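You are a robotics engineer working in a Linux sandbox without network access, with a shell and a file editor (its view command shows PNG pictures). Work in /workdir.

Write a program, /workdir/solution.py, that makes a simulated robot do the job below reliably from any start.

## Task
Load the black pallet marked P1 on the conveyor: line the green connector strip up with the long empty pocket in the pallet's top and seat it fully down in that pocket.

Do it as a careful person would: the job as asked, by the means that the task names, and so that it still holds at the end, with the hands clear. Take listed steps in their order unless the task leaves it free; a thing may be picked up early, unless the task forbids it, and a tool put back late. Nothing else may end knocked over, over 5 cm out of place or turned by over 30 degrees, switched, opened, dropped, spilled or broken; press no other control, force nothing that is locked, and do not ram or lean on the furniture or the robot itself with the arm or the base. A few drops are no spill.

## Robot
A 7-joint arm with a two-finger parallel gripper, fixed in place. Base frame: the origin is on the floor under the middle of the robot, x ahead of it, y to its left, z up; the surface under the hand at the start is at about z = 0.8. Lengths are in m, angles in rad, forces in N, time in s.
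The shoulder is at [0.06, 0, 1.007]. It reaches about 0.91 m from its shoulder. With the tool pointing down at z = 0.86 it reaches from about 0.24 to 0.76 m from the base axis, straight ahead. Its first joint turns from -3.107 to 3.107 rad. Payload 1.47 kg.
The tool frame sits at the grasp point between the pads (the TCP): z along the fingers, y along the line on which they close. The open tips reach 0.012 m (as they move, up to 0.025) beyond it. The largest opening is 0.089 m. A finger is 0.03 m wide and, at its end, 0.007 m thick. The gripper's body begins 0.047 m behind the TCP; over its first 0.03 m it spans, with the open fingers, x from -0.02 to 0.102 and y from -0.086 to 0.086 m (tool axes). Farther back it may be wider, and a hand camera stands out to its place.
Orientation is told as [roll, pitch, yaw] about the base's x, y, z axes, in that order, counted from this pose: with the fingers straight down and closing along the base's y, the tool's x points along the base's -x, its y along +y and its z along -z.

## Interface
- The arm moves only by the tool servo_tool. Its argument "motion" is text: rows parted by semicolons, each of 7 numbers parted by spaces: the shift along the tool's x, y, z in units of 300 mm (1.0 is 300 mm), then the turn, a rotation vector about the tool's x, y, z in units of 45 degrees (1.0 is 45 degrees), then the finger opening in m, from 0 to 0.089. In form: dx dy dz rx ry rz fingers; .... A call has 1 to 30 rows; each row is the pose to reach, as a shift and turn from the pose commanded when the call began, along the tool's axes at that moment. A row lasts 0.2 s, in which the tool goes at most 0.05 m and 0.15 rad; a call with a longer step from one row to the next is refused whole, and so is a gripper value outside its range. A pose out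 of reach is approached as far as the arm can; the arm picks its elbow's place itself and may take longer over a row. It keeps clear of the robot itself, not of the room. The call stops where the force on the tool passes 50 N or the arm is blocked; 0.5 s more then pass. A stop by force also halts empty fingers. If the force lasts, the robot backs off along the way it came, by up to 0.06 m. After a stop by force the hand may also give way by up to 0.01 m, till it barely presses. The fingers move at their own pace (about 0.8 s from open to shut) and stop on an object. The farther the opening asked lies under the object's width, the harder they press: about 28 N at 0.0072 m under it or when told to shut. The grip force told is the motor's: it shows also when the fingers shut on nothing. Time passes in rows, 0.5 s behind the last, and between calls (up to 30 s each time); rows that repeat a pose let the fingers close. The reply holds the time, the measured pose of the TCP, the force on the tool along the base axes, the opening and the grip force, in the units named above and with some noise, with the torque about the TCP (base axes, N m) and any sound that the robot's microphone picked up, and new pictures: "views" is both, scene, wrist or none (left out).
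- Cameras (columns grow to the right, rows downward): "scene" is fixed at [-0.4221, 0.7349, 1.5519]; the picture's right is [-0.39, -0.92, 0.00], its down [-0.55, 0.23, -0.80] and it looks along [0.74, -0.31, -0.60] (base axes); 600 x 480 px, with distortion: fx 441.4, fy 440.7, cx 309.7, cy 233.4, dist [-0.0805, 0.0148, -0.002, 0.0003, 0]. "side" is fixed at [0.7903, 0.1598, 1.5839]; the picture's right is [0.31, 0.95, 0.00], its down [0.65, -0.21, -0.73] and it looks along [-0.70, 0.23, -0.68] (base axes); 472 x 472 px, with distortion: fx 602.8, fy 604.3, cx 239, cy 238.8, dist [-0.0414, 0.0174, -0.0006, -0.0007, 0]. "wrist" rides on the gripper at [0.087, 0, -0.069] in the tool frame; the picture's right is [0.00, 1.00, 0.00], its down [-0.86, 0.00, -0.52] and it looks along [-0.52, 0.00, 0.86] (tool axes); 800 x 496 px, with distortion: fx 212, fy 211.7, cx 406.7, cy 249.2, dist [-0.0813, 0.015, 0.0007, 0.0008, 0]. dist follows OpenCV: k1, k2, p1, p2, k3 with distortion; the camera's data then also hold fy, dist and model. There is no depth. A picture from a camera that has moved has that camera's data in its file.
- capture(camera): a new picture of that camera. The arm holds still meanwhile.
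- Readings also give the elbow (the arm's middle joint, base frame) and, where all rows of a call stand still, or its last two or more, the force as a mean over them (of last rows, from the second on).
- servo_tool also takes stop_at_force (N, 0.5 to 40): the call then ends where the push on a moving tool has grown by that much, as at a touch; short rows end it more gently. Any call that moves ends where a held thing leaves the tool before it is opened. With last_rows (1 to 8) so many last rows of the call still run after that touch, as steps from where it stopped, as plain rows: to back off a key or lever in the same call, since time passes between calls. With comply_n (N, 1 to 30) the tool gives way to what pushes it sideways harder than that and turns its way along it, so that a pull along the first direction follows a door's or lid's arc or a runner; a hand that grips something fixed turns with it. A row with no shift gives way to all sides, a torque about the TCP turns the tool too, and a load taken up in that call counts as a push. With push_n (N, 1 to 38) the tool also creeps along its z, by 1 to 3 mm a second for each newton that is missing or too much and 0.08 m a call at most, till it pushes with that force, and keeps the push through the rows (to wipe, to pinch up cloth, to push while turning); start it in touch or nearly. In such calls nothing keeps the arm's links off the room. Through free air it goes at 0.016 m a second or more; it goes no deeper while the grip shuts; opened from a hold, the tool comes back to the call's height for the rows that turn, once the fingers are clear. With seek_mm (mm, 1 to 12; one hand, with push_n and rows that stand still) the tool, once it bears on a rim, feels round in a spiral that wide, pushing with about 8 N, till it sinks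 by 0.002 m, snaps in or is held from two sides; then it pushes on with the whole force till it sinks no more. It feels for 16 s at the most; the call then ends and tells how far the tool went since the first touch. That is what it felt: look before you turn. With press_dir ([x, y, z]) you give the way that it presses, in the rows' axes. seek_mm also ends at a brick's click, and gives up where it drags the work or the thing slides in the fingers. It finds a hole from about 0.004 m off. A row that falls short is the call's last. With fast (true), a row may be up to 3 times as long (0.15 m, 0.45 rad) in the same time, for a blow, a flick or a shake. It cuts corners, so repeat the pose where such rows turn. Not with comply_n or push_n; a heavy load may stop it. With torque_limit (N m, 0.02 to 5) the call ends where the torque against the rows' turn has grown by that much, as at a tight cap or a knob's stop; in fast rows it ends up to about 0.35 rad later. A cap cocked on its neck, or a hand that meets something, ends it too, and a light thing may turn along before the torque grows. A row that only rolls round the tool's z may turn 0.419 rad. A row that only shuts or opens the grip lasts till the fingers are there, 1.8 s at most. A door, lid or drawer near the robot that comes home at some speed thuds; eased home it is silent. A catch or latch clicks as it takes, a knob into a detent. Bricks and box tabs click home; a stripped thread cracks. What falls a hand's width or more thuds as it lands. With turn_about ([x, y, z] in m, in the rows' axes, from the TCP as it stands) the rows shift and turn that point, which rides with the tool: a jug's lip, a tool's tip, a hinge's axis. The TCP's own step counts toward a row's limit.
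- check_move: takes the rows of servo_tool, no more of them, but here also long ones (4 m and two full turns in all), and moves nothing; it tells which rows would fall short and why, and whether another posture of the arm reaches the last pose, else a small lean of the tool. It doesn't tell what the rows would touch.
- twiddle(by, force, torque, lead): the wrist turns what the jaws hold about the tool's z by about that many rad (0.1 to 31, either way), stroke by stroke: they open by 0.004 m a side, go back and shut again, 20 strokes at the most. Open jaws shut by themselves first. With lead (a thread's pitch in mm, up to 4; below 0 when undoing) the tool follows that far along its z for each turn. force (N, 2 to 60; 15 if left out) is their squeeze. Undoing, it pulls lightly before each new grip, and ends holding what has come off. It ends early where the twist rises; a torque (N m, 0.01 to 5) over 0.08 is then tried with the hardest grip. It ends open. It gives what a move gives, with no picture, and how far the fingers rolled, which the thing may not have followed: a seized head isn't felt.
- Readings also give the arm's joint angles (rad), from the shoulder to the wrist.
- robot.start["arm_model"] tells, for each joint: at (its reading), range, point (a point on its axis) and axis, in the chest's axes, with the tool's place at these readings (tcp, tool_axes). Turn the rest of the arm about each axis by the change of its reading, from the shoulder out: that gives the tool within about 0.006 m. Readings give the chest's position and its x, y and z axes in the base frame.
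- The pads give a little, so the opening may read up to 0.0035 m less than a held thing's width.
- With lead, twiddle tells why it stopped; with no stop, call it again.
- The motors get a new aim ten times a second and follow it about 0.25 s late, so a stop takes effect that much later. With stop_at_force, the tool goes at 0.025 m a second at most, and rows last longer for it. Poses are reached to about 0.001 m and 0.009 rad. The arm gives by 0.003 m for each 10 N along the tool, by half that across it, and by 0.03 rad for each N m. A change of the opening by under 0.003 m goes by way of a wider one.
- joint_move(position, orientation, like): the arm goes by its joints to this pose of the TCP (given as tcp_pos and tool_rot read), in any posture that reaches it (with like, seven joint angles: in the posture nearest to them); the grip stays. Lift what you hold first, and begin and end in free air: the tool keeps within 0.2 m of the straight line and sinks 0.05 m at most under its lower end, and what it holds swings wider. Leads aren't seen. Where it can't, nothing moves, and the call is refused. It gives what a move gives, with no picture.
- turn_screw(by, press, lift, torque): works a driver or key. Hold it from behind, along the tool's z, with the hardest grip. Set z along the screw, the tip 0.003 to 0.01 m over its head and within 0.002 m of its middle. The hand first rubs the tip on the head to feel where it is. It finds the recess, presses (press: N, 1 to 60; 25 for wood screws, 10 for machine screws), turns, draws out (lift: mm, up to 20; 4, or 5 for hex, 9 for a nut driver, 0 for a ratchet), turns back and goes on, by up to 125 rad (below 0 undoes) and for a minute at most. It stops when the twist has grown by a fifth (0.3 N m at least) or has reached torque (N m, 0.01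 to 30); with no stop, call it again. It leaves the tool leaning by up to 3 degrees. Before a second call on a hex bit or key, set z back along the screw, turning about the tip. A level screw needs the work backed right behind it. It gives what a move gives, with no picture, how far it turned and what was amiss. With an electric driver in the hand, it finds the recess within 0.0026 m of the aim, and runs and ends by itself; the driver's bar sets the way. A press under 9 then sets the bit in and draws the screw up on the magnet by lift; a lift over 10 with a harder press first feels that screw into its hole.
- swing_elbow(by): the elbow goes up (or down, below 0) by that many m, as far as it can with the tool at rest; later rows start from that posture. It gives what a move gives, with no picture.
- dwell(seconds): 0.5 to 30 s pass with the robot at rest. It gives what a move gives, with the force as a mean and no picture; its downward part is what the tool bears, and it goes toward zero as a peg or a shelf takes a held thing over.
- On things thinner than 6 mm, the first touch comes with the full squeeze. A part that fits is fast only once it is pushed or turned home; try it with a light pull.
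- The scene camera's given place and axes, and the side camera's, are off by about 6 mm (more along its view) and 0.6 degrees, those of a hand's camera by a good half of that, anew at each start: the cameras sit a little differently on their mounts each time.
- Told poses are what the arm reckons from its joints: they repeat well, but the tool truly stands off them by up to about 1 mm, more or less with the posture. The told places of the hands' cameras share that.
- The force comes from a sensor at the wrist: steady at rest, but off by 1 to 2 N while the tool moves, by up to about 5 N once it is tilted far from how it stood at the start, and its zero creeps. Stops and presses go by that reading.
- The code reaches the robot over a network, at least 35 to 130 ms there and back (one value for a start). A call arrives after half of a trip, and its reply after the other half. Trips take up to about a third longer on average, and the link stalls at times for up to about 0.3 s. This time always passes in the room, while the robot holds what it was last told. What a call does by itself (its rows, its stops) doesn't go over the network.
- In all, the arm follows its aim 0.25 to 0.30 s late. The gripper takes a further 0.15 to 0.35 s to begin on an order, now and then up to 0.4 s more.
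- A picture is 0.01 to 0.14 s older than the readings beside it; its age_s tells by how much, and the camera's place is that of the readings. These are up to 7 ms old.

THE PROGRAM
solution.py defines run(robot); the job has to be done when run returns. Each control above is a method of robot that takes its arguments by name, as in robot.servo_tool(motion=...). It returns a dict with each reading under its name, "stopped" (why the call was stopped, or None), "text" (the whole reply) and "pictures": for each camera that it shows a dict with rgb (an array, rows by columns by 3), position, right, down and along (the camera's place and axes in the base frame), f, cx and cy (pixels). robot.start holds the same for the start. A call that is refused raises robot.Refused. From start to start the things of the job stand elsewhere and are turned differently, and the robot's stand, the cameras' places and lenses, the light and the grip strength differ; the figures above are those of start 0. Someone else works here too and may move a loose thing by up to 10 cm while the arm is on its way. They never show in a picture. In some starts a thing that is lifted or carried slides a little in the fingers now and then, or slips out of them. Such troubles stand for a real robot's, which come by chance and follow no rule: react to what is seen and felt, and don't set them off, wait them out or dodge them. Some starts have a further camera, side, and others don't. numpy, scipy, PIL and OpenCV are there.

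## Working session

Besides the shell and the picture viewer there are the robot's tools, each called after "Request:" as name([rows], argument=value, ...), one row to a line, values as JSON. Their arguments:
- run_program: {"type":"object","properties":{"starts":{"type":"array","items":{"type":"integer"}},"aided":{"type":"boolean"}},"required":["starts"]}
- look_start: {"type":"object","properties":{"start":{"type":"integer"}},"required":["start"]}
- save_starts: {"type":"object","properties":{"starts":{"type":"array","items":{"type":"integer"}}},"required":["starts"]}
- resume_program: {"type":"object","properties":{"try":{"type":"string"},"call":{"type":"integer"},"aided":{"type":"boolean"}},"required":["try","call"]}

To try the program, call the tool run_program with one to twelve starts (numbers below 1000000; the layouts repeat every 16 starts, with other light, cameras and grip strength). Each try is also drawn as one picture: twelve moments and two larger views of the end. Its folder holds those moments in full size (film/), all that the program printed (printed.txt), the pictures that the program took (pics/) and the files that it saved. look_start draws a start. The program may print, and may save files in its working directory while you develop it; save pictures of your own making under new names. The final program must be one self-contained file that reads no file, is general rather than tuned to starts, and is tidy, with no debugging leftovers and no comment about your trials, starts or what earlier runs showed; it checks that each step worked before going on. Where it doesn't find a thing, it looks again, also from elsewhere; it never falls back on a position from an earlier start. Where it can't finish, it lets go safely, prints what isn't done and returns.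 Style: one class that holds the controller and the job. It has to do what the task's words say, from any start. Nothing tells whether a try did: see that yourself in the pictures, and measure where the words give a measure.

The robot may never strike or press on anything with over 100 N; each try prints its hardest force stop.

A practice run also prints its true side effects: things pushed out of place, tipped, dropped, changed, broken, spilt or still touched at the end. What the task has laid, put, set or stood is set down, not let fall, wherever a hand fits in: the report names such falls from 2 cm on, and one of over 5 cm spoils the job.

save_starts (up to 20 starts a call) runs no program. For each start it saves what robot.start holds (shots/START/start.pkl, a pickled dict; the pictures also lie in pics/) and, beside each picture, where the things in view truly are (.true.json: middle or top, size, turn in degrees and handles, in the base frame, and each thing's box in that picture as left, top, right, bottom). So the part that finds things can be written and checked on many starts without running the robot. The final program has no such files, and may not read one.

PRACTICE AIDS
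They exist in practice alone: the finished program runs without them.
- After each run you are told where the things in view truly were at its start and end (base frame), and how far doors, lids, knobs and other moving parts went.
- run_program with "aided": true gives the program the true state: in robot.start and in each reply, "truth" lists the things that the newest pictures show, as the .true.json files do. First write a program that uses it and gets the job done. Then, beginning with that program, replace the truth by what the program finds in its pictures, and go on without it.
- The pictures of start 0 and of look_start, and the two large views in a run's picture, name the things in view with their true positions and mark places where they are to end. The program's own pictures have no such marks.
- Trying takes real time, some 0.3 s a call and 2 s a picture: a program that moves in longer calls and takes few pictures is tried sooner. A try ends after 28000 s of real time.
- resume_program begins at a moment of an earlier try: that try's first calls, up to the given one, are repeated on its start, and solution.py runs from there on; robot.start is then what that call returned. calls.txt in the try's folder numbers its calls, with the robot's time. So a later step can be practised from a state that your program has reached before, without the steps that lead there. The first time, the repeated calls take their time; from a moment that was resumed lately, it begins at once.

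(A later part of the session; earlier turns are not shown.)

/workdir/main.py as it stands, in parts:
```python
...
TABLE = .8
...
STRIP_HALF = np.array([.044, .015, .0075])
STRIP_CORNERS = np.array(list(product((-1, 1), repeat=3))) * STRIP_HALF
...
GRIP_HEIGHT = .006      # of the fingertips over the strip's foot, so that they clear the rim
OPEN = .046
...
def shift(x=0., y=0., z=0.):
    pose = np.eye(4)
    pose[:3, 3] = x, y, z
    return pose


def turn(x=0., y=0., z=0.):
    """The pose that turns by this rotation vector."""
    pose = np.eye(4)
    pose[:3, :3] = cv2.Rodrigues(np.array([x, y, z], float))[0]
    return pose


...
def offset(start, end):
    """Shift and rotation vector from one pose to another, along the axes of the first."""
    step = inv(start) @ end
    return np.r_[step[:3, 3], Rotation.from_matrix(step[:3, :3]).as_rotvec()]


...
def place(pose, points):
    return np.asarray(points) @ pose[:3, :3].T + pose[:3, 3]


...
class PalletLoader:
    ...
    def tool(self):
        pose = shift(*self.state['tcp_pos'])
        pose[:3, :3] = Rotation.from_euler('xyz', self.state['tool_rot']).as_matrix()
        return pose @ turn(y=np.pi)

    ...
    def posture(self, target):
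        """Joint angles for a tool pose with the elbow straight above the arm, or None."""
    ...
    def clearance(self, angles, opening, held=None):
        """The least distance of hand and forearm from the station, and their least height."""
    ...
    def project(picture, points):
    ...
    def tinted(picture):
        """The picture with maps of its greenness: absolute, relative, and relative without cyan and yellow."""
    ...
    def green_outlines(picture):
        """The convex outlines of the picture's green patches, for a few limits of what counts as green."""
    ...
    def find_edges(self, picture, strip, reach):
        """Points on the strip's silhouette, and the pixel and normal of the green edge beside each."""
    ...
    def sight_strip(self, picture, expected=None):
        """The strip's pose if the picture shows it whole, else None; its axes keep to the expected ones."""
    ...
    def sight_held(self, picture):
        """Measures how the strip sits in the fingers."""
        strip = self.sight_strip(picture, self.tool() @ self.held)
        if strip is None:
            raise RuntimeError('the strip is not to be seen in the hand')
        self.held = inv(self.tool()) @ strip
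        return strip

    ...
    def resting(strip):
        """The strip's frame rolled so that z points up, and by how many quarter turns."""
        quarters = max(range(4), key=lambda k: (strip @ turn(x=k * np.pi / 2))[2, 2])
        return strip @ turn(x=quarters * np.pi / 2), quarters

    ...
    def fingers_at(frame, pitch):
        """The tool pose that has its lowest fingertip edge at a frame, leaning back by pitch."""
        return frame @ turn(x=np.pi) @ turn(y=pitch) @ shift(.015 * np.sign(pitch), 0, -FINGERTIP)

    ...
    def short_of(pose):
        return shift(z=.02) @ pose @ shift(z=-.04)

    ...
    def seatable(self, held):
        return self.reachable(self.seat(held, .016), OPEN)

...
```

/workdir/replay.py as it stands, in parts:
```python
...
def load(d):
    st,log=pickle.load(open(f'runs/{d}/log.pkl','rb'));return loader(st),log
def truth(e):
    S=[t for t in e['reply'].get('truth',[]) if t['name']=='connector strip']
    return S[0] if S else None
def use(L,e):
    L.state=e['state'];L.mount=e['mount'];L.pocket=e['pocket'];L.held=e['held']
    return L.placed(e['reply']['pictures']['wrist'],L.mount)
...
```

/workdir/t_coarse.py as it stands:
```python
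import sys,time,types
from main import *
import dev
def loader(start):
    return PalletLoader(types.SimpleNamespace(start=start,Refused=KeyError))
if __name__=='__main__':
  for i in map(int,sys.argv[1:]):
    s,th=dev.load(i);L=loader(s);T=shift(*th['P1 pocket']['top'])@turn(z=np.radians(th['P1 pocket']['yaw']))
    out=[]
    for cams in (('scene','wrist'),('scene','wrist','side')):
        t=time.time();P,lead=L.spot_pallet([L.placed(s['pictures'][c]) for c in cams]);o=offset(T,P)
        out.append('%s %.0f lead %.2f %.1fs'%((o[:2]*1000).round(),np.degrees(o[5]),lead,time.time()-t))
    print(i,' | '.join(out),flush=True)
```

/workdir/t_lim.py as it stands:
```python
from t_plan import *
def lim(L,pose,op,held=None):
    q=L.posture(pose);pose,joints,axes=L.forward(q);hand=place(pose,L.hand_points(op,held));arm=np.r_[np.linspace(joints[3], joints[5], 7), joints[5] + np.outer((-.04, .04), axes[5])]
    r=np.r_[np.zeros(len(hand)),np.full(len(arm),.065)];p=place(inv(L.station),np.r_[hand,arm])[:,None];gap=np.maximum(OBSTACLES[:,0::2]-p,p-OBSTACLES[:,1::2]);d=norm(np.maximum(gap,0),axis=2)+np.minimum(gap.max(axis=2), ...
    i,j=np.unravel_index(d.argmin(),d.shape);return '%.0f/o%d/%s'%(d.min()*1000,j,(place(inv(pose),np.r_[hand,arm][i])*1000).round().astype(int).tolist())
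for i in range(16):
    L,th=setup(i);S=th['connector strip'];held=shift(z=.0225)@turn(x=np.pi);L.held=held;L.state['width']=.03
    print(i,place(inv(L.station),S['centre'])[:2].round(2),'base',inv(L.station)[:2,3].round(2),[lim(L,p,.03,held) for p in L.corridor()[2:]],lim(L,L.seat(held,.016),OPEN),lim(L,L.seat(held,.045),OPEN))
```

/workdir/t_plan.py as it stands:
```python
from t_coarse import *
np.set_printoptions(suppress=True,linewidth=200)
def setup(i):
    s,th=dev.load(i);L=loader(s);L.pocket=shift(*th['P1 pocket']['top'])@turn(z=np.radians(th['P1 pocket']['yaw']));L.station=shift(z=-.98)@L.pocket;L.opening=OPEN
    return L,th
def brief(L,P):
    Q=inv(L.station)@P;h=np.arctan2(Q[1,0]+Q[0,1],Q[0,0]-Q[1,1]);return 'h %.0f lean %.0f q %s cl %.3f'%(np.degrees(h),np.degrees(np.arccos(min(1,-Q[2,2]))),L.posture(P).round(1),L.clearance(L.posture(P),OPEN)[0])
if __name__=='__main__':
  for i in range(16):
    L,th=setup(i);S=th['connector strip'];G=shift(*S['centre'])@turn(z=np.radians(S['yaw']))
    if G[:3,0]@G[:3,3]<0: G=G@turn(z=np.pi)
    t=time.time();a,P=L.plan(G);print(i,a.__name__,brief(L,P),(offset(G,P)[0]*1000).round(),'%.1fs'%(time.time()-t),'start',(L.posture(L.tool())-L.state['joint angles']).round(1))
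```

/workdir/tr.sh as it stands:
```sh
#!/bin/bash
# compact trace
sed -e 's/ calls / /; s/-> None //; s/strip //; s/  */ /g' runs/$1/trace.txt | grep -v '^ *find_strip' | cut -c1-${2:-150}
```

Request:
run_program(starts=[48,50,51,49,52,55,57,63], aided=true)

```text
start 48: the program ran to its end; ended at 358 s after 269 calls; force stops 0; side effects: none; picture: runs/010_start48/film.png
truly, at the start (base frame, m): connector strip middle [0.054, 0.659, 0.807], turned -63.0 degrees; P1 pocket top [0.444, 0.386, 0.98], turned 45.0 degrees
truly, at the end (base frame, m): connector strip middle [0.445, 0.387, 0.987], turned 45.0 degrees; P1 pocket top [0.444, 0.386, 0.98], turned 45.0 degrees; workpiece pallet middle [0.434, 0.386, 0.959], turned 45.0 degrees; left end switch plunger middle [0.288, 0.242, 0.954], slid to -0.0 (shut 0.0, open 0.004); press lever middle [0.602, 0.084, 1.114], turned to -0.0 degrees (shut 0.0, open 100.0); tester lid middle [0.73, 0.26, 0.863], turned to -0.0 degrees (shut 0.0, open 100.0); press ram middle [0.598, 0.032, 0.995], slid to 0.0 (shut 0.0, open 0.052); test button middle [0.818, 0.24, 0.847], slid to -0.0 (shut 0.0, open 0.004)
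truly, parts that move: press lever turns from 0 (shut) to 100 (open) degrees: -0 at the start, -0 to -0 on the way, -0 at the end; press ram slides from 0 (shut) to 52 (open) mm: 0 at the start, 0 to 0 on the way, 0 at the end; tester lid turns from 0 (shut) to 100 (open) degrees: -0 at the start, -0 to -0 on the way, -0 at the end; left end switch plunger slides from 0 (shut) to 4 (open) mm: -0 at the start, -0 to -0 on the way, -0 at the end; test button slides from 0 (shut) to 4 (open) mm: -0 at the start, -0 to -0 on the way, -0 at the end
d14: [-32. 154. 807.] yaw -63 tilt 180 -> True steps 3 calls 27-75: [  0.  -1. 987.] yaw 0 tilt 0
d02: [ -8.  17. 992.] yaw -64 tilt 0 -> True steps 2 calls 89-120: [ -1.  -0. 987.] yaw 0 tilt 0
Setback: there is no place to set the strip down.
Setback: there is no place to set the strip down.
Setback: there is no place to set the strip down.
flip: [-165.  271.  847.] yaw -26 tilt 0 -> True steps 3 calls 189-226: [ -1.  -0. 987.] yaw 0 tilt 0
d05: [-13.  46. 989.] yaw -66 tilt 6 -> True steps 2 calls 240-269: [  1.  -0. 987.] yaw 0 tilt 0

start 50: the program ran to its end; ended at 399 s after 250 calls; force stops 0; side effects: none; picture: runs/010_start50/film.png
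truly, at the start (base frame, m): connector strip middle [0.629, 0.047, 0.807], turned -100.0 degrees; P1 pocket top [0.588, -0.341, 0.98], turned 0.0 degrees; left end switch plunger middle [0.375, -0.333, 0.954], slid to -0.0 (shut 0.0, open 0.004)
truly, at the end (base frame, m): connector strip middle [0.588, -0.341, 0.987], turned 180.0 degrees; P1 pocket top [0.588, -0.341, 0.98], turned 0.0 degrees; workpiece pallet middle [0.58, -0.334, 0.959], turned 0.0 degrees; left end switch plunger middle [0.375, -0.333, 0.954], slid to -0.0 (shut 0.0, open 0.004); press lever middle [0.485, -0.666, 1.114], turned to -0.0 degrees (shut 0.0, open 100.0); tester lid middle [0.7, -0.633, 0.863], turned to -0.0 degrees (shut 0.0, open 100.0); test button middle [0.748, -0.709, 0.847], slid to -0.0 (shut 0.0, open 0.004)
truly, parts that move: left end switch plunger slides from 0 (shut) to 4 (open) mm: -0 at the start, -0 to -0 on the way, -0 at the end; press lever turns from 0 (shut) to 100 (open) degrees: -0 at the start, -0 to -0 on the way, -0 at the end; press ram slides from 0 (shut) to 52 (open) mm: 0 at the start, 0 to 0 on the way, 0 at the end; tester lid turns from 0 (shut) to 100 (open) degrees: -0 at the start, -0 to -0 on the way, -0 at the end; test button slides from 0 (shut) to 4 (open) mm: -0 at the start, -0 to -0 on the way, -0 at the end
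rimX: [-71. 235. 807.] yaw 9 tilt 0 -> True steps 4 calls 37-89: [ -0.   1. 987.] yaw -1 tilt 0
flip: [-56. 160. 807.] yaw -49 tilt 0 -> True steps 3 calls 104-143: [  1.   1. 987.] yaw 0 tilt 0
d14: [-43. 144. 807.] yaw -27 tilt 0 -> True steps 3 calls 158-197: [ -0.   1. 987.] yaw 0 tilt 0
rimy: [ -0.   5. 990.] yaw 0 tilt 10 -> True steps 2 calls 215-250: [ -0.   1. 987.] yaw 0 tilt 0

start 51: the program ran to its end; ended at 275 s after 194 calls; force stops 0; side effects: none; picture: runs/010_start51/film.png
truly, at the start (base frame, m): connector strip middle [0.163, 0.611, 0.807], turned -13.0 degrees; P1 pocket top [0.445, 0.528, 0.98], turned 45.0 degrees
truly, at the end (base frame, m): connector strip middle [0.405, 0.557, 0.989], turned -20.0 degrees; P1 pocket top [0.445, 0.528, 0.98], turned 45.0 degrees; workpiece pallet middle [0.434, 0.527, 0.959], turned 45.0 degrees; left end switch plunger middle [0.289, 0.383, 0.954], slid to -0.0 (shut 0.0, open 0.004); press lever middle [0.602, 0.225, 1.114], turned to -0.0 degrees (shut 0.0, open 100.0); tester lid middle [0.73, 0.401, 0.863], turned to -0.0 degrees (shut 0.0, open 100.0); press ram middle [0.598, 0.173, 0.995], slid to 0.0 (shut 0.0, open 0.052)
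truly, parts that move: press lever turns from 0 (shut) to 100 (open) degrees: -0 at the start, -0 to -0 on the way, -0 at the end; press ram slides from 0 (shut) to 52 (open) mm: 0 at the start, 0 to 0 on the way, 0 at the end; tester lid turns from 0 (shut) to 100 (open) degrees: -0 at the start, -0 to -0 on the way, -0 at the end; left end switch plunger slides from 0 (shut) to 4 (open) mm: -0 at the start, -0 to -0 on the way, -0 at the end; test button slides from 0 (shut) to 4 (open) mm: -0 at the start, -0 to -0 on the way, -0 at the end
rimx: [ -5.  -0. 990.] yaw 1 tilt 3 -> True steps 4 calls 39-100: [ -0.  -0. 987.] yaw 1 tilt 0
rimY: [ -0.  -3. 990.] yaw 1 tilt 9 -> True steps 4 calls 117-169: [ -0.  -0. 987.] yaw 1 tilt 0
d05: [ -9.  49. 989.] yaw -64 tilt 6 -> False steps 10 calls 183-194: [ -9.  49. 989.] yaw -64 tilt 6

start 49: the program ran to its end; ended at 339 s after 249 calls; force stops 0; side effects: none; picture: runs/010_start49/film.png
truly, at the start (base frame, m): connector strip middle [0.163, 0.752, 0.807], turned -10.0 degrees; P1 pocket top [0.374, 0.528, 0.98], turned 45.0 degrees; left end switch plunger middle [0.218, 0.383, 0.954], slid to -0.0 (shut 0.0, open 0.004); press lever middle [0.531, 0.225, 1.114], turned to -0.0 degrees (shut 0.0, open 100.0)
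truly, at the end (base frame, m): connector strip middle [0.374, 0.529, 0.987], turned 45.0 degrees; P1 pocket top [0.374, 0.528, 0.98], turned 45.0 degrees; workpiece pallet middle [0.364, 0.527, 0.959], turned 45.0 degrees; left end switch plunger middle [0.218, 0.383, 0.954], slid to -0.0 (shut 0.0, open 0.004); press lever middle [0.531, 0.225, 1.114], turned to -0.0 degrees (shut 0.0, open 100.0); tester lid middle [0.66, 0.401, 0.863], turned to -0.0 degrees (shut 0.0, open 100.0); press ram middle [0.527, 0.173, 0.995], slid to 0.0 (shut 0.0, open 0.052); test button middle [0.747, 0.381, 0.847], slid to -0.0 (shut 0.0, open 0.004)
truly, parts that move: left end switch plunger slides from 0 (shut) to 4 (open) mm: -0 at the start, -0 to -0 on the way, -0 at the end; press lever turns from 0 (shut) to 100 (open) degrees: -0 at the start, -0 to -0 on the way, -0 at the end; press ram slides from 0 (shut) to 52 (open) mm: 0 at the start, 0 to 0 on the way, 0 at the end; tester lid turns from 0 (shut) to 100 (open) degrees: -0 at the start, -0 to -0 on the way, -0 at the end; test button slides from 0 (shut) to 4 (open) mm: -0 at the start, -0 to -0 on the way, -0 at the end
rimx: [ -6.   1. 990.] yaw 0 tilt 3 -> True steps 4 calls 40-97: [ -0.   1. 987.] yaw 0 tilt 0
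d05: [ -9.  49. 989.] yaw -67 tilt 6 -> True steps 2 calls 111-140: [  1.   2. 987.] yaw 0 tilt 0
d10: [-77. 224. 815.] yaw 77 tilt 90 -> True steps 3 calls 154-197: [ -0.   1. 987.] yaw 0 tilt 0
rimY: [ -0.  -3. 990.] yaw 0 tilt 10 -> True steps 2 calls 214-249: [  1.   2. 987.] yaw 0 tilt 0

start 52: the program ran to its end; ended at 270 s after 192 calls; force stops 0; side effects: none; picture: runs/010_start52/film.png
truly, at the start (base frame, m): connector strip middle [0.062, 0.586, 0.807], turned -94.0 degrees; P1 pocket top [0.409, 0.422, 0.98], turned 45.0 degrees; workpiece pallet middle [0.399, 0.421, 0.959], turned 45.0 degrees
truly, at the end (base frame, m): connector strip middle [0.206, 0.496, 0.807], turned -5.0 degrees; P1 pocket top [0.409, 0.422, 0.98], turned 45.0 degrees; workpiece pallet middle [0.399, 0.421, 0.959], turned 45.0 degrees
truly, parts that move: press lever turns from 0 (shut) to 100 (open) degrees: -0 at the start, -0 to -0 on the way, -0 at the end; tester lid turns from 0 (shut) to 100 (open) degrees: -0 at the start, -0 to -0 on the way, -0 at the end; left end switch plunger slides from 0 (shut) to 4 (open) mm: -0 at the start, -0 to -0 on the way, -0 at the end; press ram slides from 0 (shut) to 52 (open) mm: 0 at the start, 0 to 0 on the way, 0 at the end; test button slides from 0 (shut) to 4 (open) mm: -0 at the start, -0 to -0 on the way, -0 at the end
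d02: [ -9.  15. 992.] yaw -65 tilt 0 -> True steps 3 calls 27-66: [ -1.   1. 987.] yaw -0 tilt 0
rimX: [  5.   1. 990.] yaw -0 tilt 3 -> False steps 10 calls 83-192: [-90. 197. 807.] yaw -50 tilt 0

start 55: the program ran to its end; ended at 278 s after 213 calls; force stops 0; side effects: none; picture: runs/010_start55/film.png
truly, at the start (base frame, m): connector strip middle [0.141, 0.504, 0.807], turned 175.0 degrees; P1 pocket top [0.551, 0.422, 0.98], turned 45.0 degrees
truly, at the end (base frame, m): connector strip middle [0.552, 0.422, 0.987], turned -135.0 degrees; P1 pocket top [0.551, 0.422, 0.98], turned 45.0 degrees; workpiece pallet middle [0.54, 0.421, 0.959], turned 45.0 degrees; left end switch plunger middle [0.395, 0.277, 0.954], slid to -0.0 (shut 0.0, open 0.004); press lever middle [0.708, 0.119, 1.114], turned to -0.0 degrees (shut 0.0, open 100.0); tester lid middle [0.836, 0.295, 0.863], turned to -0.0 degrees (shut 0.0, open 100.0); press ram middle [0.704, 0.067, 0.995], slid to 0.0 (shut 0.0, open 0.052); test button middle [0.924, 0.275, 0.847], slid to -0.0 (shut 0.0, open 0.004)
truly, parts that move: press lever turns from 0 (shut) to 100 (open) degrees: -0 at the start, -0 to -0 on the way, -0 at the end; press ram slides from 0 (shut) to 52 (open) mm: 0 at the start, 0 to 0 on the way, 0 at the end; tester lid turns from 0 (shut) to 100 (open) degrees: -0 at the start, -0 to -0 on the way, -0 at the end; left end switch plunger slides from 0 (shut) to 4 (open) mm: -0 at the start, -0 to -0 on the way, -0 at the end; test button slides from 0 (shut) to 4 (open) mm: -0 at the start, -0 to -0 on the way, -0 at the end
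rimY: [  1.  -3. 990.] yaw -0 tilt 9 -> True steps 2 calls 31-66: [  1.  -1. 987.] yaw -0 tilt 0
rimX: [  4.  -0. 990.] yaw -0 tilt 3 -> True steps 2 calls 84-117: [  1.  -0. 987.] yaw -0 tilt 0
d05: [ -9.  43. 990.] yaw -70 tilt 6 -> True steps 2 calls 131-162: [  1.  -0. 987.] yaw -0 tilt 0
rimy: [  1.   4. 990.] yaw -1 tilt 10 -> True steps 2 calls 179-213: [  2.  -1. 987.] yaw -0 tilt 0

start 57: the program ran to its end; ended at 349 s after 278 calls; force stops 0; side effects: none; picture: runs/010_start57/film.png
truly, at the start (base frame, m): connector strip middle [0.151, 0.399, 0.807], turned 111.0 degrees; P1 pocket top [0.48, 0.351, 0.98], turned 45.0 degrees; press lever middle [0.637, 0.049, 1.114], turned to -0.0 degrees (shut 0.0, open 100.0); workpiece pallet middle [0.47, 0.351, 0.959], turned 45.0 degrees; press ram middle [0.633, -0.004, 0.995], slid to 0.0 (shut 0.0, open 0.052)
truly, at the end (base frame, m): connector strip middle [0.48, 0.352, 0.987], turned 45.0 degrees; P1 pocket top [0.48, 0.351, 0.98], turned 45.0 degrees; workpiece pallet middle [0.47, 0.351, 0.959], turned 45.0 degrees; left end switch plunger middle [0.324, 0.206, 0.954], slid to -0.0 (shut 0.0, open 0.004); press lever middle [0.637, 0.049, 1.114], turned to -0.0 degrees (shut 0.0, open 100.0); tester lid middle [0.766, 0.224, 0.863], turned to -0.0 degrees (shut 0.0, open 100.0); press ram middle [0.633, -0.004, 0.995], slid to 0.0 (shut 0.0, open 0.052); test button middle [0.854, 0.204, 0.847], slid to -0.0 (shut 0.0, open 0.004)
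truly, parts that move: press lever turns from 0 (shut) to 100 (open) degrees: -0 at the start, -0 to -0 on the way, -0 at the end; press ram slides from 0 (shut) to 52 (open) mm: 0 at the start, 0 to 0 on the way, 0 at the end; tester lid turns from 0 (shut) to 100 (open) degrees: -0 at the start, -0 to -0 on the way, -0 at the end; left end switch plunger slides from 0 (shut) to 4 (open) mm: -0 at the start, -0 to -0 on the way, -0 at the end; test button slides from 0 (shut) to 4 (open) mm: -0 at the start, -0 to -0 on the way, -0 at the end
d065: [-174.  259.  807.] yaw 53 tilt 0 -> True steps 3 calls 28-69: [  0.  -0. 987.] yaw -0 tilt 0
d02: [-17.  28. 991.] yaw -65 tilt 6 -> True steps 2 calls 83-114: [  0.   1. 987.] yaw -0 tilt 0
rimy: [  0.   4. 990.] yaw -0 tilt 10 -> True steps 4 calls 131-186: [ -1.   1. 987.] yaw -0 tilt 0
rimyaw: [ -1.   1. 992.] yaw 7 tilt 0 -> True steps 6 calls 203-278: [  0.   1. 987.] yaw -0 tilt 0

start 63: the program ran to its end; ended at 503 s after 345 calls; force stops 0; side effects: none; picture: runs/010_start63/film.png
truly, at the start (base frame, m): connector strip middle [0.164, 0.443, 0.807], turned 128.0 degrees; P1 pocket top [0.445, 0.528, 0.98], turned 45.0 degrees
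truly, at the end (base frame, m): connector strip middle [0.445, 0.529, 0.987], turned -135.0 degrees; P1 pocket top [0.445, 0.528, 0.98], turned 45.0 degrees; workpiece pallet middle [0.434, 0.527, 0.959], turned 45.0 degrees; left end switch plunger middle [0.289, 0.383, 0.954], slid to -0.0 (shut 0.0, open 0.004); press lever middle [0.602, 0.225, 1.114], turned to -0.0 degrees (shut 0.0, open 100.0); tester lid middle [0.73, 0.401, 0.863], turned to -0.0 degrees (shut 0.0, open 100.0); press ram middle [0.598, 0.173, 0.995], slid to 0.0 (shut 0.0, open 0.052); test button middle [0.818, 0.381, 0.847], slid to -0.0 (shut 0.0, open 0.004)
truly, parts that move: press lever turns from 0 (shut) to 100 (open) degrees: -0 at the start, -0 to -0 on the way, -0 at the end; press ram slides from 0 (shut) to 52 (open) mm: 0 at the start, 0 to 0 on the way, 0 at the end; tester lid turns from 0 (shut) to 100 (open) degrees: -0 at the start, -0 to -0 on the way, -0 at the end; left end switch plunger slides from 0 (shut) to 4 (open) mm: -0 at the start, -0 to -0 on the way, -0 at the end; test button slides from 0 (shut) to 4 (open) mm: -0 at the start, -0 to -0 on the way, -0 at the end
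rollm: [-97. 174. 807.] yaw 28 tilt 180 -> True steps 4 calls 41-102: [ -1.  -0. 987.] yaw 0 tilt 0
d10: [ -10.    0. 1047.] yaw 0 tilt 0 -> True steps 3 calls 113-144: [ -1.  -0. 987.] yaw 0 tilt 0
flip: [-159.  295.  807.] yaw -61 tilt 180 -> True steps 6 calls 195-278: [ -1.  -0. 987.] yaw 0 tilt 0
rimx: [ -4.  -1. 990.] yaw 0 tilt 3 -> True steps 4 calls 295-345: [  0.   0. 987.] yaw 0 tilt 0
```

```bash
cd /workdir && ./tr.sh 010_start48 130 | sed -n '/#### flip/,/^flip/p'; echo; ./tr.sh 010_start51 130| tail -8; echo;  ./tr.sh 010_start52 130 | sed -n '/#### rimX/,$p'
```

```text
#### flip
find_121-121 t 178 -> strip [-0.0005 -0.0004 0.987 ] yaw 0.2 tilt 0 q [ 0.6 0.1 0.2 1.7 -0. 1.3 -0.8]
 pick 124-128 t 189 [-0.009 -0.0018 1.046 ] yaw 0.2 tilt 0 q [ 0.6 -0. 0.2 1.9 0. 1.1 -0. ]
set_down 131-136 t 203 [-0.1385 0.2594 0.807 ] yaw -29.8 tilt 0 q [ 1.1 0.1 0.4 2.2 -0.4 0.8 1.5]
find_139-139 t 206 -> strip [-0.1385 0.2594 0.807 ] yaw -29.8 tilt 0 q [ 1.1 0.1 0.4 2.2 -0.3 0.8 1.5]
 pick 142-146 t 216 [-0.169 0.277 0.847] yaw -30.8 tilt 0 q [ 1.4 0.3 0.5 2.3 -1.3 1.3 2.5]
set_down 150-154 t 226 [-0.135 0.2559 0.807 ] yaw -25.8 tilt 0 q [ 1.1 0.1 0.5 2.2 -0.8 0.8 1.8]
find_158-158 t 229 -> strip [-0.135 0.2559 0.807 ] yaw -25.8 tilt 0 q [ 1.1 0.1 0.5 2.2 -0.7 0.9 1.8]
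 pick 162-166 t 238 [-0.1662 0.2713 0.847 ] yaw -25.8 tilt 0 q [ 1.8 0.2 0.1 2.4 -1.3 1.1 2.5]
set_down 170-174 t 248 [-0.1343 0.2566 0.807 ] yaw -25.8 tilt 0 q [ 1.5 0.2 0.1 2.2 -0.7 0.9 1.7]
find_178-178 t 251 -> strip [-0.1343 0.2566 0.807 ] yaw -25.8 tilt 0 q [ 1.6 0.1 0.1 2.1 -0.7 1. 1.7]
 pick 181-185 t 260 [-0.1662 0.2713 0.847 ] yaw -24.8 tilt 0 q [ 1.7 0.2 0.1 2.4 -1.3 1.1 2.5]
set_down 190-194 t 271 [-0.1336 0.2587 0.807 ] yaw -25.8 tilt 0 q [ 1.6 0.2 0.1 2.2 -0.7 0.9 1.7]
find_197-197 t 273 -> strip [-0.1336 0.2587 0.807 ] yaw -25.8 tilt 0 q [ 1.6 0.1 0.1 2.1 -0.7 1. 1.7]
 pick 200-204 t 282 [-0.1343 0.258 0.867 ] yaw -25.8 tilt 0 q [ 1.3 0.1 0.1 2.1 -0. 0.9 1. ]
carry 206-207 t 288 [-0.0189 -0.0004 1.009 ] yaw 0.2 tilt 1 q [ 0.9 0.2 -0.2 1.7 0. 1.3 -0. ]
insert 208-218 t 298 [-0.0005 -0.0004 0.987 ] yaw 0.2 tilt 0 q [ 0.9 0.2 -0.2 1.6 0. 1.3 -0. ]
find_220-220 t 300 -> strip [-0.0005 -0.0004 0.987 ] yaw 0.2 tilt 0 q [ 0.9 0.2 -0.2 1.6 0. 1.3 -0. ]
seated 221-226 t 307 -> True [-0.0005 -0.0004 0.987 ] yaw 0.2 tilt 0 q [ 0.8 0.1 -0.1 1.7 0. 1.3 -0.9]
flip: [-165. 271. 847.] yaw -26 tilt 0 -> True steps 3 189-226: [ -1. -0. 987.] yaw 0 tilt 0

setback: the lies where the hand cannot get at it
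find_192-192 t 270 -> strip [-0.0086 0.0486 0.989 ] yaw -64.4 tilt 6 q [ 1. 0.6 0.1 0.9 -0.1 1.5 1.4]
setback: the lies where the hand cannot get at it
find_193-193 t 270 -> strip [-0.0086 0.0486 0.989 ] yaw -64.4 tilt 6 q [ 1. 0.6 0.1 0.9 -0.1 1.5 1.4]
setback: the lies where the hand cannot get at it
find_194-194 t 270 -> strip [-0.0086 0.0486 0.989 ] yaw -64.4 tilt 6 q [ 1. 0.6 0.1 0.9 -0.1 1.5 1.4]
setback: the lies where the hand cannot get at it
d05: [ -9. 49. 989.] yaw -64 tilt 6 -> False steps 10 183-194: [ -9. 49. 989.] yaw -64 tilt 6

#### rimX
find_67-67 t 95 -> strip [-0.0007 0.0013 0.987 ] yaw -0.1 tilt 0 q [ 0.8 0.1 0. 1.7 -0. 1.3 -0.8]
 pick 70-74 t 106 [-0.0092 -0.0001 1.047 ] yaw -0.1 tilt 0 q [ 0.8 -0. 0.1 1.8 -0. 1.1 0.1]
carry 76-77 t 109 [-0.0092 -0.0001 1.016 ] yaw -0.1 tilt 12 q [ 0.8 0.2 0.1 1.6 -0. 1.4 0.1]
find_85-85 t 118 -> strip [0.0049 0.0013 0.99 ] yaw -0.1 tilt 3 q [ 0.8 -0. 0.1 1.9 -0. 1.1 0.1]
seated 86-91 t 126 -> False [0.0049 0.0013 0.99 ] yaw -0.1 tilt 3 q [ 0.7 0.1 0.2 1.7 -0. 1.3 -0.8]
 pick 94-98 t 136 [-0.0064 -0.0001 1.048 ] yaw -0.1 tilt 3 q [ 0.7 -0. 0.2 1.8 -0. 1.1 0.1]
carry 100-101 t 139 [-0.0184 -0.0008 1.017 ] yaw -0.1 tilt 13 q [ 0.7 0.2 0.2 1.6 -0. 1.4 0.1]
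setback: the sits awkwardly in the fingers
set_down 103-107 t 152 [-0.1382 0.2611 0.807 ] yaw -0.1 tilt 0 q [ 1. 0.1 0.5 2.2 -0.3 0.7 0.9]
find_110-110 t 155 -> strip [-0.1382 0.2611 0.807 ] yaw -0.1 tilt 0 q [ 1. 0.1 0.5 2.2 -0.3 0.7 0.9]
 pick 114-118 t 164 [-0.1389 0.2604 0.867 ] yaw -0.1 tilt 0 q [ 1.4 0.2 0.1 2. -0. 0.9 0.7]
carry 120-121 t 170 [-0.0177 -0. 1.003 ] yaw -1.1 tilt 1 q [ 1.1 0.2 -0.2 1.7 0. 1.3 0.1]
setback: the sits awkwardly in the fingers
 ! call 123 set_down/travel ['stopped in row 23: the held thing left the tool; the commanded pose is now the measured one']
set_down 123-123 t 176 -> RAISE the slipped out of the fingers strip [-0.0797 0.1655 0.808 ] yaw 26.9 tilt 2 q [ 1.3 0.3 -0. 1.8 0
setback: the slipped out of the fingers
find_126-126 t 179 -> strip [-0.0797 0.1641 0.807 ] yaw 26.9 tilt 0 q [ 1.3 0.3 -0. 1.8 0. 1.1 0.6]
 pick 129-133 t 187 [-0.0797 0.1641 0.867 ] yaw 26.9 tilt 0 q [ 1.2 0.2 0. 2. -0. 0.9 -0. ]
 ! call 135 carry/travel ['stopped in row 16: the held thing left the tool; the commanded pose is now the measured one']
carry 135-135 t 191 -> RAISE the slipped out of the fingers strip [-0.0436 0.1407 0.807 ] yaw -46.1 tilt 0 q [ 1.2 0.2 -0.2 1.6 0.
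setback: the slipped out of the fingers
find_138-140 t 197 -> strip [-0.0436 0.1407 0.807 ] yaw -46.1 tilt 0 q [ 1.3 0.1 0.1 1.6 -0. 1.4 0.6]
 pick 143-146 t 207 -> RAISE the was not between the fingers strip [-0.0436 0.1407 0.807 ] yaw -46.1 tilt 0 q [ 1. 0.3 0.2 1.9 -0.
setback: the was not between the fingers
find_147-147 t 207 -> strip [-0.0436 0.1407 0.807 ] yaw -46.1 tilt 0 q [ 1. 0.3 0.2 1.9 -0.1 0.9 -1.9]
 pick 150-154 t 215 [-0.045 0.1407 0.857 ] yaw -45.1 tilt 17 q [ 1. 0.3 0.2 1.9 -0. 0.9 -1.9]
 ! call 156 carry/travel ['stopped in row 22: the held thing left the tool; the commanded pose is now the measured one']
carry 156-156 t 220 -> RAISE the slipped out of the fingers strip [-0.0782 0.1839 0.807 ] yaw 25.9 tilt 0 q [ 1.3 0.3 -0.1 1.8 0. 
setback: the slipped out of the fingers
find_159-159 t 224 -> strip [-0.0782 0.1839 0.807 ] yaw 25.9 tilt 0 q [ 1.3 0.2 -0.1 1.8 0. 1.1 0.5]
 pick 162-166 t 232 [-0.0782 0.1839 0.868 ] yaw 25.9 tilt 0 q [1.2 0.2 0. 2. 0. 0.9 0. ]
 ! call 168 carry/travel ['stopped in row 7: the held thing left the tool; the commanded pose is now the measured one']
carry 168-168 t 234 -> RAISE the slipped out of the fingers strip [-0.0775 0.186 0.807 ] yaw 21.9 tilt 0 q [ 1.3 0.3 -0. 1.8 0. 1.
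setback: the slipped out of the fingers
find_171-171 t 237 -> strip [-0.0775 0.186 0.807 ] yaw 21.9 tilt 0 q [ 1.3 0.2 -0. 1.8 0. 1.1 0.6]
 pick 174-178 t 246 [-0.0782 0.1853 0.867 ] yaw 21.9 tilt 0 q [ 1.2 0.2 0. 2. -0. 0.9 0.1]
 ! call 180 carry/travel ['stopped in row 17: the held thing left the tool; the commanded pose is now the measured one']
carry 180-180 t 250 -> RAISE the slipped out of the fingers strip [-0.0373 0.123 0.807 ] yaw -50.1 tilt 0 q [ 1.2 0.2 -0.2 1.6 0. 
setback: the slipped out of the fingers
find_183-185 t 256 -> strip [-0.0373 0.123 0.807 ] yaw -50.1 tilt 0 q [ 1.3 0.1 0.1 1.6 -0. 1.4 0.6]
 slide 188-192 t 270 [-0.0902 0.1973 0.807 ] yaw -50.1 tilt 0 q [ 1.7 0.4 -0. 1.9 -0.9 1.2 2.3]
rimX: [ 5. 1. 990.] yaw -0 tilt 3 -> False steps 10 83-192: [-90. 197. 807.] yaw -50 tilt 0
```

```bash
cd /workdir && cat > t_dbg.py <<'E'
from replay import *
from t_lim import lim
def at(d,k):
    L,log=load(d);e=log[k-1];pic=use(L,e) if e['kind']=='capture' else None
    L.state=e['state'];L.pocket=e['pocket'];L.held=e['held'];L.station=shift(z=-L.pocket[2,3])@L.pocket;return L,pic,e,log
if __name__=='__main__':
    L,pic,e,log=at('010_start51',194);S=L.sight_strip(pic);print(offset(L.pocket,S).round(3))
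    rest,q=L.resting(S)
    for pitch in (0,.1,-.1,.2):
      for flip in (0,np.pi):
        g=L.fingers_at(rest@turn(z=flip)@shift(-.015*np.sign(pitch),0,GRIP_HEIGHT-STRIP_HALF[2]),pitch)
        print(pitch,flip,[(None if L.posture(p) is None else (L.posture(p).round(2),lim(L,p,OPEN))) for p in (g,L.short_of(g))],L.seatable(inv(g)@S))
    L,pic,e,log=at('010_start48',147);print(e['stack'],e['kind']);S=L.sight_held(pic);print(offset(np.eye(4),L.held).round(3),L.held.round(2))
    att=turn(y=np.sign(L.held[0, 0] + L.held[2, 0]) * 1.85) @ turn(x=np.pi);lift = TABLE - place(att, STRIP_CORNERS)[:, 2].min()
    p=L.station@shift(-.14,.26,lift)@turn(z=-np.pi/2)@att@inv(L.held);print(p.round(2));q=L.posture(p);print(q,L.clearance(q,.044))
    p=L.station@shift(-.14,.26,lift)@turn(z=np.pi/2)@att@inv(L.held);print(p.round(2));q=L.posture(p);print(q,L.clearance(q,.044))
E
sed -i 's/^for i in range(16):/for i in range(16*(__name__=="__main__")):/' t_lim.py; python3 t_dbg.py; python3 replay.py 010_start52 140 147
```

```text
[-0.008  0.048  0.009 -0.109 -0.051 -1.14 ]
0 0 [(array([ 1.06,  0.85,  0.  ,  0.66, -0.1 ,  1.68,  1.42]), '11/o10/[-15, -30, 24]'), None] True
0 3.141592653589793 [(array([ 1.06,  0.86,  0.  ,  0.64, -0.11,  1.69, -1.73]), '11/o10/[15, 30, 24]'), None] True
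0.1 0 [(array([ 1.1 ,  0.8 ,  0.  ,  0.75, -0.2 ,  1.63,  1.46]), '11/o10/[-15, -30, 24]'), None] True
0.1 3.141592653589793 [None, None] True
-0.1 0 [None, None] False
-0.1 3.141592653589793 [(array([ 1.1 ,  0.81,  0.  ,  0.74, -0.2 ,  1.63, -1.69]), '11/o10/[15, 30, 24]'), None] False
0.2 0 [(array([ 1.14,  0.77,  0.  ,  0.82, -0.3 ,  1.59,  1.5 ]), '11/o10/[-15, -30, 24]'), None] False
0.2 3.141592653589793 [None, None] False
[] capture
[-0.015 -0.001  0.029  0.056 -0.518  0.089] [[ 0.86 -0.1  -0.49 -0.02]
 [ 0.07  0.99 -0.08 -0.  ]
 [ 0.5   0.03  0.87  0.03]
 [ 0.    0.    0.    1.  ]]
[[ 0.24 -0.67 -0.71  0.18]
 [-0.1  -0.74  0.67  0.45]
 [-0.97 -0.09 -0.24  0.84]
 [ 0.    0.    0.    1.  ]]
[0.80329866 0.45662827 0.         2.27733417 1.46255676 1.35438782 0.32774424] (np.float64(-0.06336846164133075), np.float64(0.7485122287410617))
[[-0.24  0.67  0.71  0.14]
 [ 0.1   0.74 -0.67  0.49]
 [-0.97 -0.09 -0.24  0.84]
 [ 0.    0.    0.    1.  ]]
[ 1.7593187   1.19731126  0.          0.91578077 -0.7507262   2.15339043 -0.73589597] (np.float64(0.15630695316413548), np.float64(0.7485125039273508))
140    see [-0.3  1.8  0.4] [ 0.  -0.   1.1] tilt 0 iou 0.96 | pocket [ -45.   139.  -172.6] [  0.    0.  135.1] foot -180.1 [0.8, 0.815]
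141 fetch/travel [-56.3 150.3 -90.5] [0.0, 0.0, 0.1] [0.0, 0.01, -0.01] 0.0456 
142    see [-0.1  0.8  0.2] [ 0.  -0.3  0.7] tilt 0 iou 0.95 | pocket [ -44.4  139.8 -172.9] [  0.3  -0.1 134.7] foot -180.2 [0.8, 0.815]
143 fetch/pick/straight [ -55.6  151.1 -130. ] [0.0, -0.1, 0.4] [0.01, 0.0, -0.01] 0.0456 
144 fetch/pick/straight [ -55.5  151.2 -150.4] [0.1, 0.3, -0.1] [-0.05, 0.01, -0.01] 0.0456 
145    see [ 3.5  0.6 -1.1] [ -0.1 -12.6   2.3] tilt 0 iou 0.92 | pocket [ -46.7  142.6 -174.2] [ 14.8  -6.4 135.6] foot -171.8 [0.8, 0.815]
146 fetch/pick/straight [-55.9 151.4 -89.3] [0.1, -0.1, 0.1] [0.01, 0.01, -0.01] 0.0456 
147    see [-0.   1.2  0.2] [ 0.  -0.2  0.6] tilt 0 iou 0.95 | pocket [ -44.7  139.7 -172.8] [  0.3  -0.1 134.6] foot -180.2 [0.8, 0.815]
```

```bash
cd /workdir && cat > show.py <<'E'
import sys
from replay import *
def panel(L,e,size=(260,200),zoom=2):
    pic=use(L,e);S=truth(e);tp=L.tinted(pic)
    G=shift(*S['centre'])@turn(z=np.radians(S['yaw']))
    if (pic['pose'][:3,3]-G[:3,3])@G[:3,0]<0: G=G@turn(z=np.pi)
    E=L.sight_strip(pic,G if L.held is None else L.tool()@L.held)
    c=L.project(pic,G[:3,3]).round().astype(int);x0,y0=max(c[0]-size[0]//2,0),max(c[1]-size[1]//2,0)
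    im=cv2.copyMakeBorder(pic['rgb'],0,300,0,300,cv2.BORDER_CONSTANT)[y0:y0+size[1],x0:x0+size[0]]
    im=(255*(im/255.)**.6).astype(np.uint8)
    im=cv2.resize(im,None,fx=zoom,fy=zoom,interpolation=cv2.INTER_CUBIC)
    f=lambda p:tuple(int(round(v)) for v in (np.array(p)-(x0,y0)+.5)*zoom-.5)
    for o in [next(L.green_outlines(tp),[])]:
        for p in o: cv2.circle(im,f(p),2,(255,255,0),-1)
    if E is not None:
        pts,px,n=L.find_edges(tp,E,2)
        for p in px: cv2.circle(im,f(p),1,(255,0,0),-1)
        for p in L.project(pic,place(E,STRIP_CORNERS)): cv2.circle(im,f(p),3,(0,200,255),1)
    for p in L.project(pic,place(G,STRIP_CORNERS)): cv2.circle(im,f(p),3,(255,0,255),1)
    return im
if __name__=='__main__':
    ims=[]
    for a in sys.argv[1:]:
        d,k=a.split(':');L,log=load(d);ims.append(panel(L,log[int(k)-1],(150,240),3))
    cv2.imwrite('pics/show.png',np.hstack(ims)[...,::-1])
E
python3 show.py 010_start52:145 010_start48:144 010_start48:147; python3 replay.py 010_start48 140 149
```

```text
140 fetch/travel [-186.8  288.1 -109. ] [0.3, 0.3, 0.2] [-0.03, 0.04, -0.05] 0.046 
141    see [-0.  -0.   0.4] [-0.  -0.1 -0.4] tilt 0 iou 0.95 | pocket [-138.3  259.6 -172.6] [  0.1  -0.  149.7] foot -180.0 [0.8, 0.815]
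142 fetch/pick/straight [-155.5  270.2 -129.8] [-0.1, 0.0, 0.3] [0.0, 0.01, -0.02] 0.046 
143 fetch/pick/straight [-156.4  270.2 -148.8] [0.2, 0.1, 0.1] [-0.01, 0.02, -0.02] 0.046 
144    see [ 0.3 -0.1  0.1] [ 0.  -0.1 -0.5] tilt 0 iou 0.95 | pocket [-138.5  259.8 -172.9] [  0.1  -0.  149.7] foot -180.3 [0.8, 0.815]
145 fetch/pick/set_fingers [-156.3  270.3 -148.6] [0.2, 0.5, 0.3] [-0.02, 0.04, -0.06] 0.0299 
146 fetch/pick/straight [-186.2  287.3 -108.6] [0.2, 0.3, -0.2] [-0.01, 0.02, -0.06] 0.0299 
147    see [ 2.9 -0.6 -3. ] [168.6  -3.3 -45.4] tilt 0 iou 0.90 | pocket [-170.9  279.3 -136. ] [ 42.6 143.3  -3.8] foot -106.1 [0.84, 0.855]
148    see [ 2.7 -1.1 -3.5] [165.7  -2.3 -45.1] tilt 0 iou 0.89 | pocket [-170.5  279.6 -136.4] [ 41.5 142.5  -0.1] foot -105.7 [0.84, 0.854]
149 straight [-186.8  287.4  -98.8] [0.3, 0.1, -0.1] [-0.02, 0.03, -0.02] 0.0299 
```

View /workdir/pics/show.png

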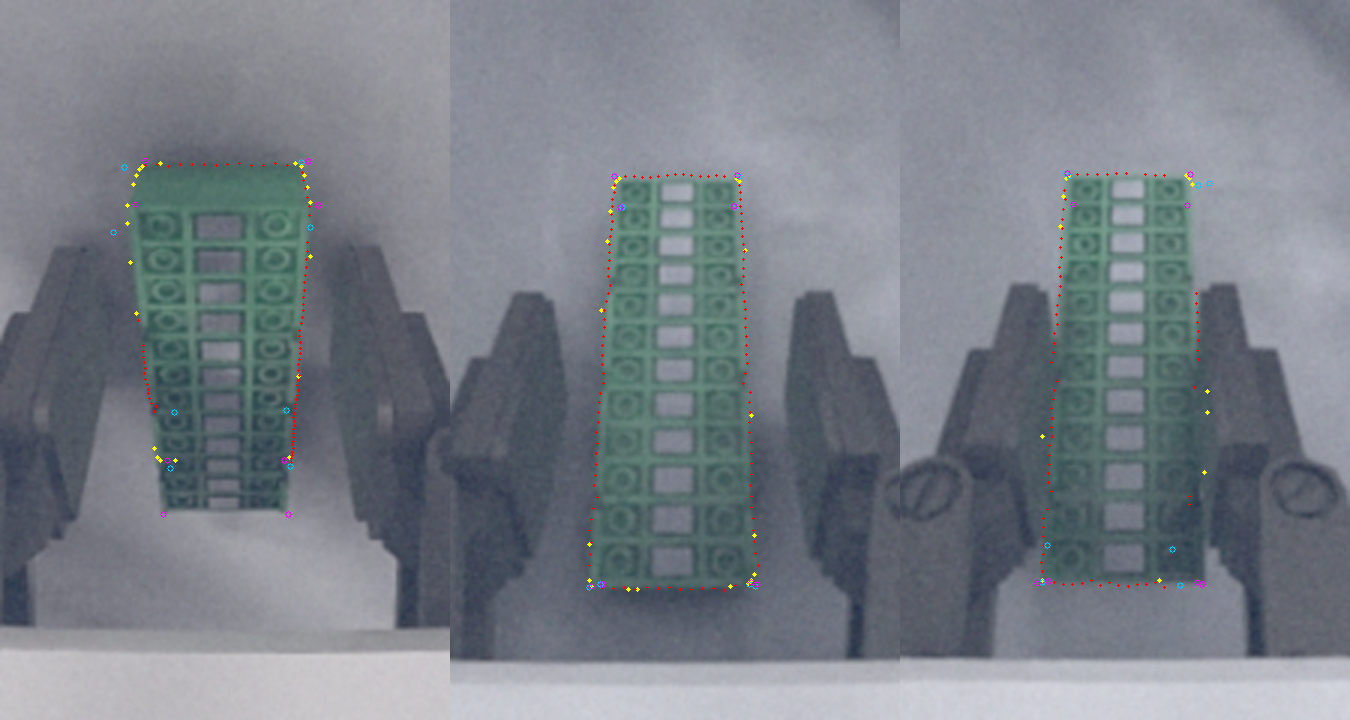

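```bash
cd /workdir && cat t_all.py; cat > mkset.py <<'E'
from replay import *
import os
out=[]
for f in sorted(glob.glob('runs/0*/log.pkl')):
    d=f.split('/')[1]
    if d<'007': continue
    L,log=load(d);n=0
    for k,e in enumerate(log,1):
        if e['kind']!='capture' or 'find_pallet' in e['stack'] or e['pocket'] is None: continue
        S=truth(e)
        st={a:b for a,b in e['state'].items() if a not in('pictures','text','truth')}
        out.append(dict(d=d,k=k,pic=e['reply']['pictures']['wrist'],state=st,mount=e['mount'],pocket=e['pocket'],held=e['held'],S=S,stack=e['stack']));n+=1
    print(d,n,end='; ')
pickle.dump(out,open('set.pkl','wb'));print(len(out))
E
python3 mkset.py; ls -la set.pkl; free -g | head -2; df -h . | tail -1
```

```text
"""sight_strip on every logged picture with truth"""
import sys,os
from replay import *
bad=0;errs={}
for d in sys.argv[1:]:
    d=os.path.basename(d.rstrip('/'));L,log=load(d)
    for k,e in enumerate(log,1):
        if e['kind']!='capture' or 'find_pallet' in e['stack'] or e['pocket'] is None: continue
        pic=use(L,e);S=truth(e)
        if S is None: continue
        G=shift(*S['centre'])@turn(z=np.radians(S['yaw']))
        if (pic['pose'][:3,3]-G[:3,3])@G[:3,0]<0: G=G@turn(z=np.pi)
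        E=L.sight_strip(pic,G if L.held is None else L.tool()@L.held)
        key='/'.join(e['stack'])+(' pocket' if norm(G[:3,3]-L.pocket[:3,3])<.0095 else '')
        if E is None: print(d,k,key,'none',(place(inv(pic['pose']),G[:3,3])).round(2));continue
        if E[:3,0]@G[:3,0]<0: E=E@turn(z=np.pi)
        o=offset(G,E);o=np.r_[o[:3]*1000,np.degrees(o[3:])]
        if S['tilt']>2: o[3:5]=0
        errs.setdefault(key,[]).append(o)
        if abs(o[:3]).max()>2.2 or abs(o[3:]).max()>3: print(d,k,key,o.round(1),'tilt',S['tilt'])
for k,v in errs.items(): v=np.array(v);print('%-32s n %3d mean %s sd %s'%(k,len(v),v.mean(0).round(1),v.std(0).round(1)))
007_start32 15; 007_start33 33; 007_start34 18; 007_start47 51; 008_start35 19; 008_start36 15; 008_start37 13; 008_start38 34; 008_start39 20; 008_start40 18; 008_start41 14; 008_start42 15; 008_start43 14; 008_start44 15; 008_start45 11; 008_start47 44; 009_start48 58; 009_start50 50; 009_start51 0; 009_start61 84; 010_start48 91; 010_start49 88; 010_start50 85; 010_start51 70; 010_start52 62; 010_start55 79; 010_start57 99; 010_start63 113; 1228
-rw-r--r-- 1 agent agent 1463579939 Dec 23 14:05 set.pkl
               total        used        free      shared  buff/cache   available
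Mem:               3           0           2           0           0           3
/dev/vda        252G  5.6G   76G   7% /
```

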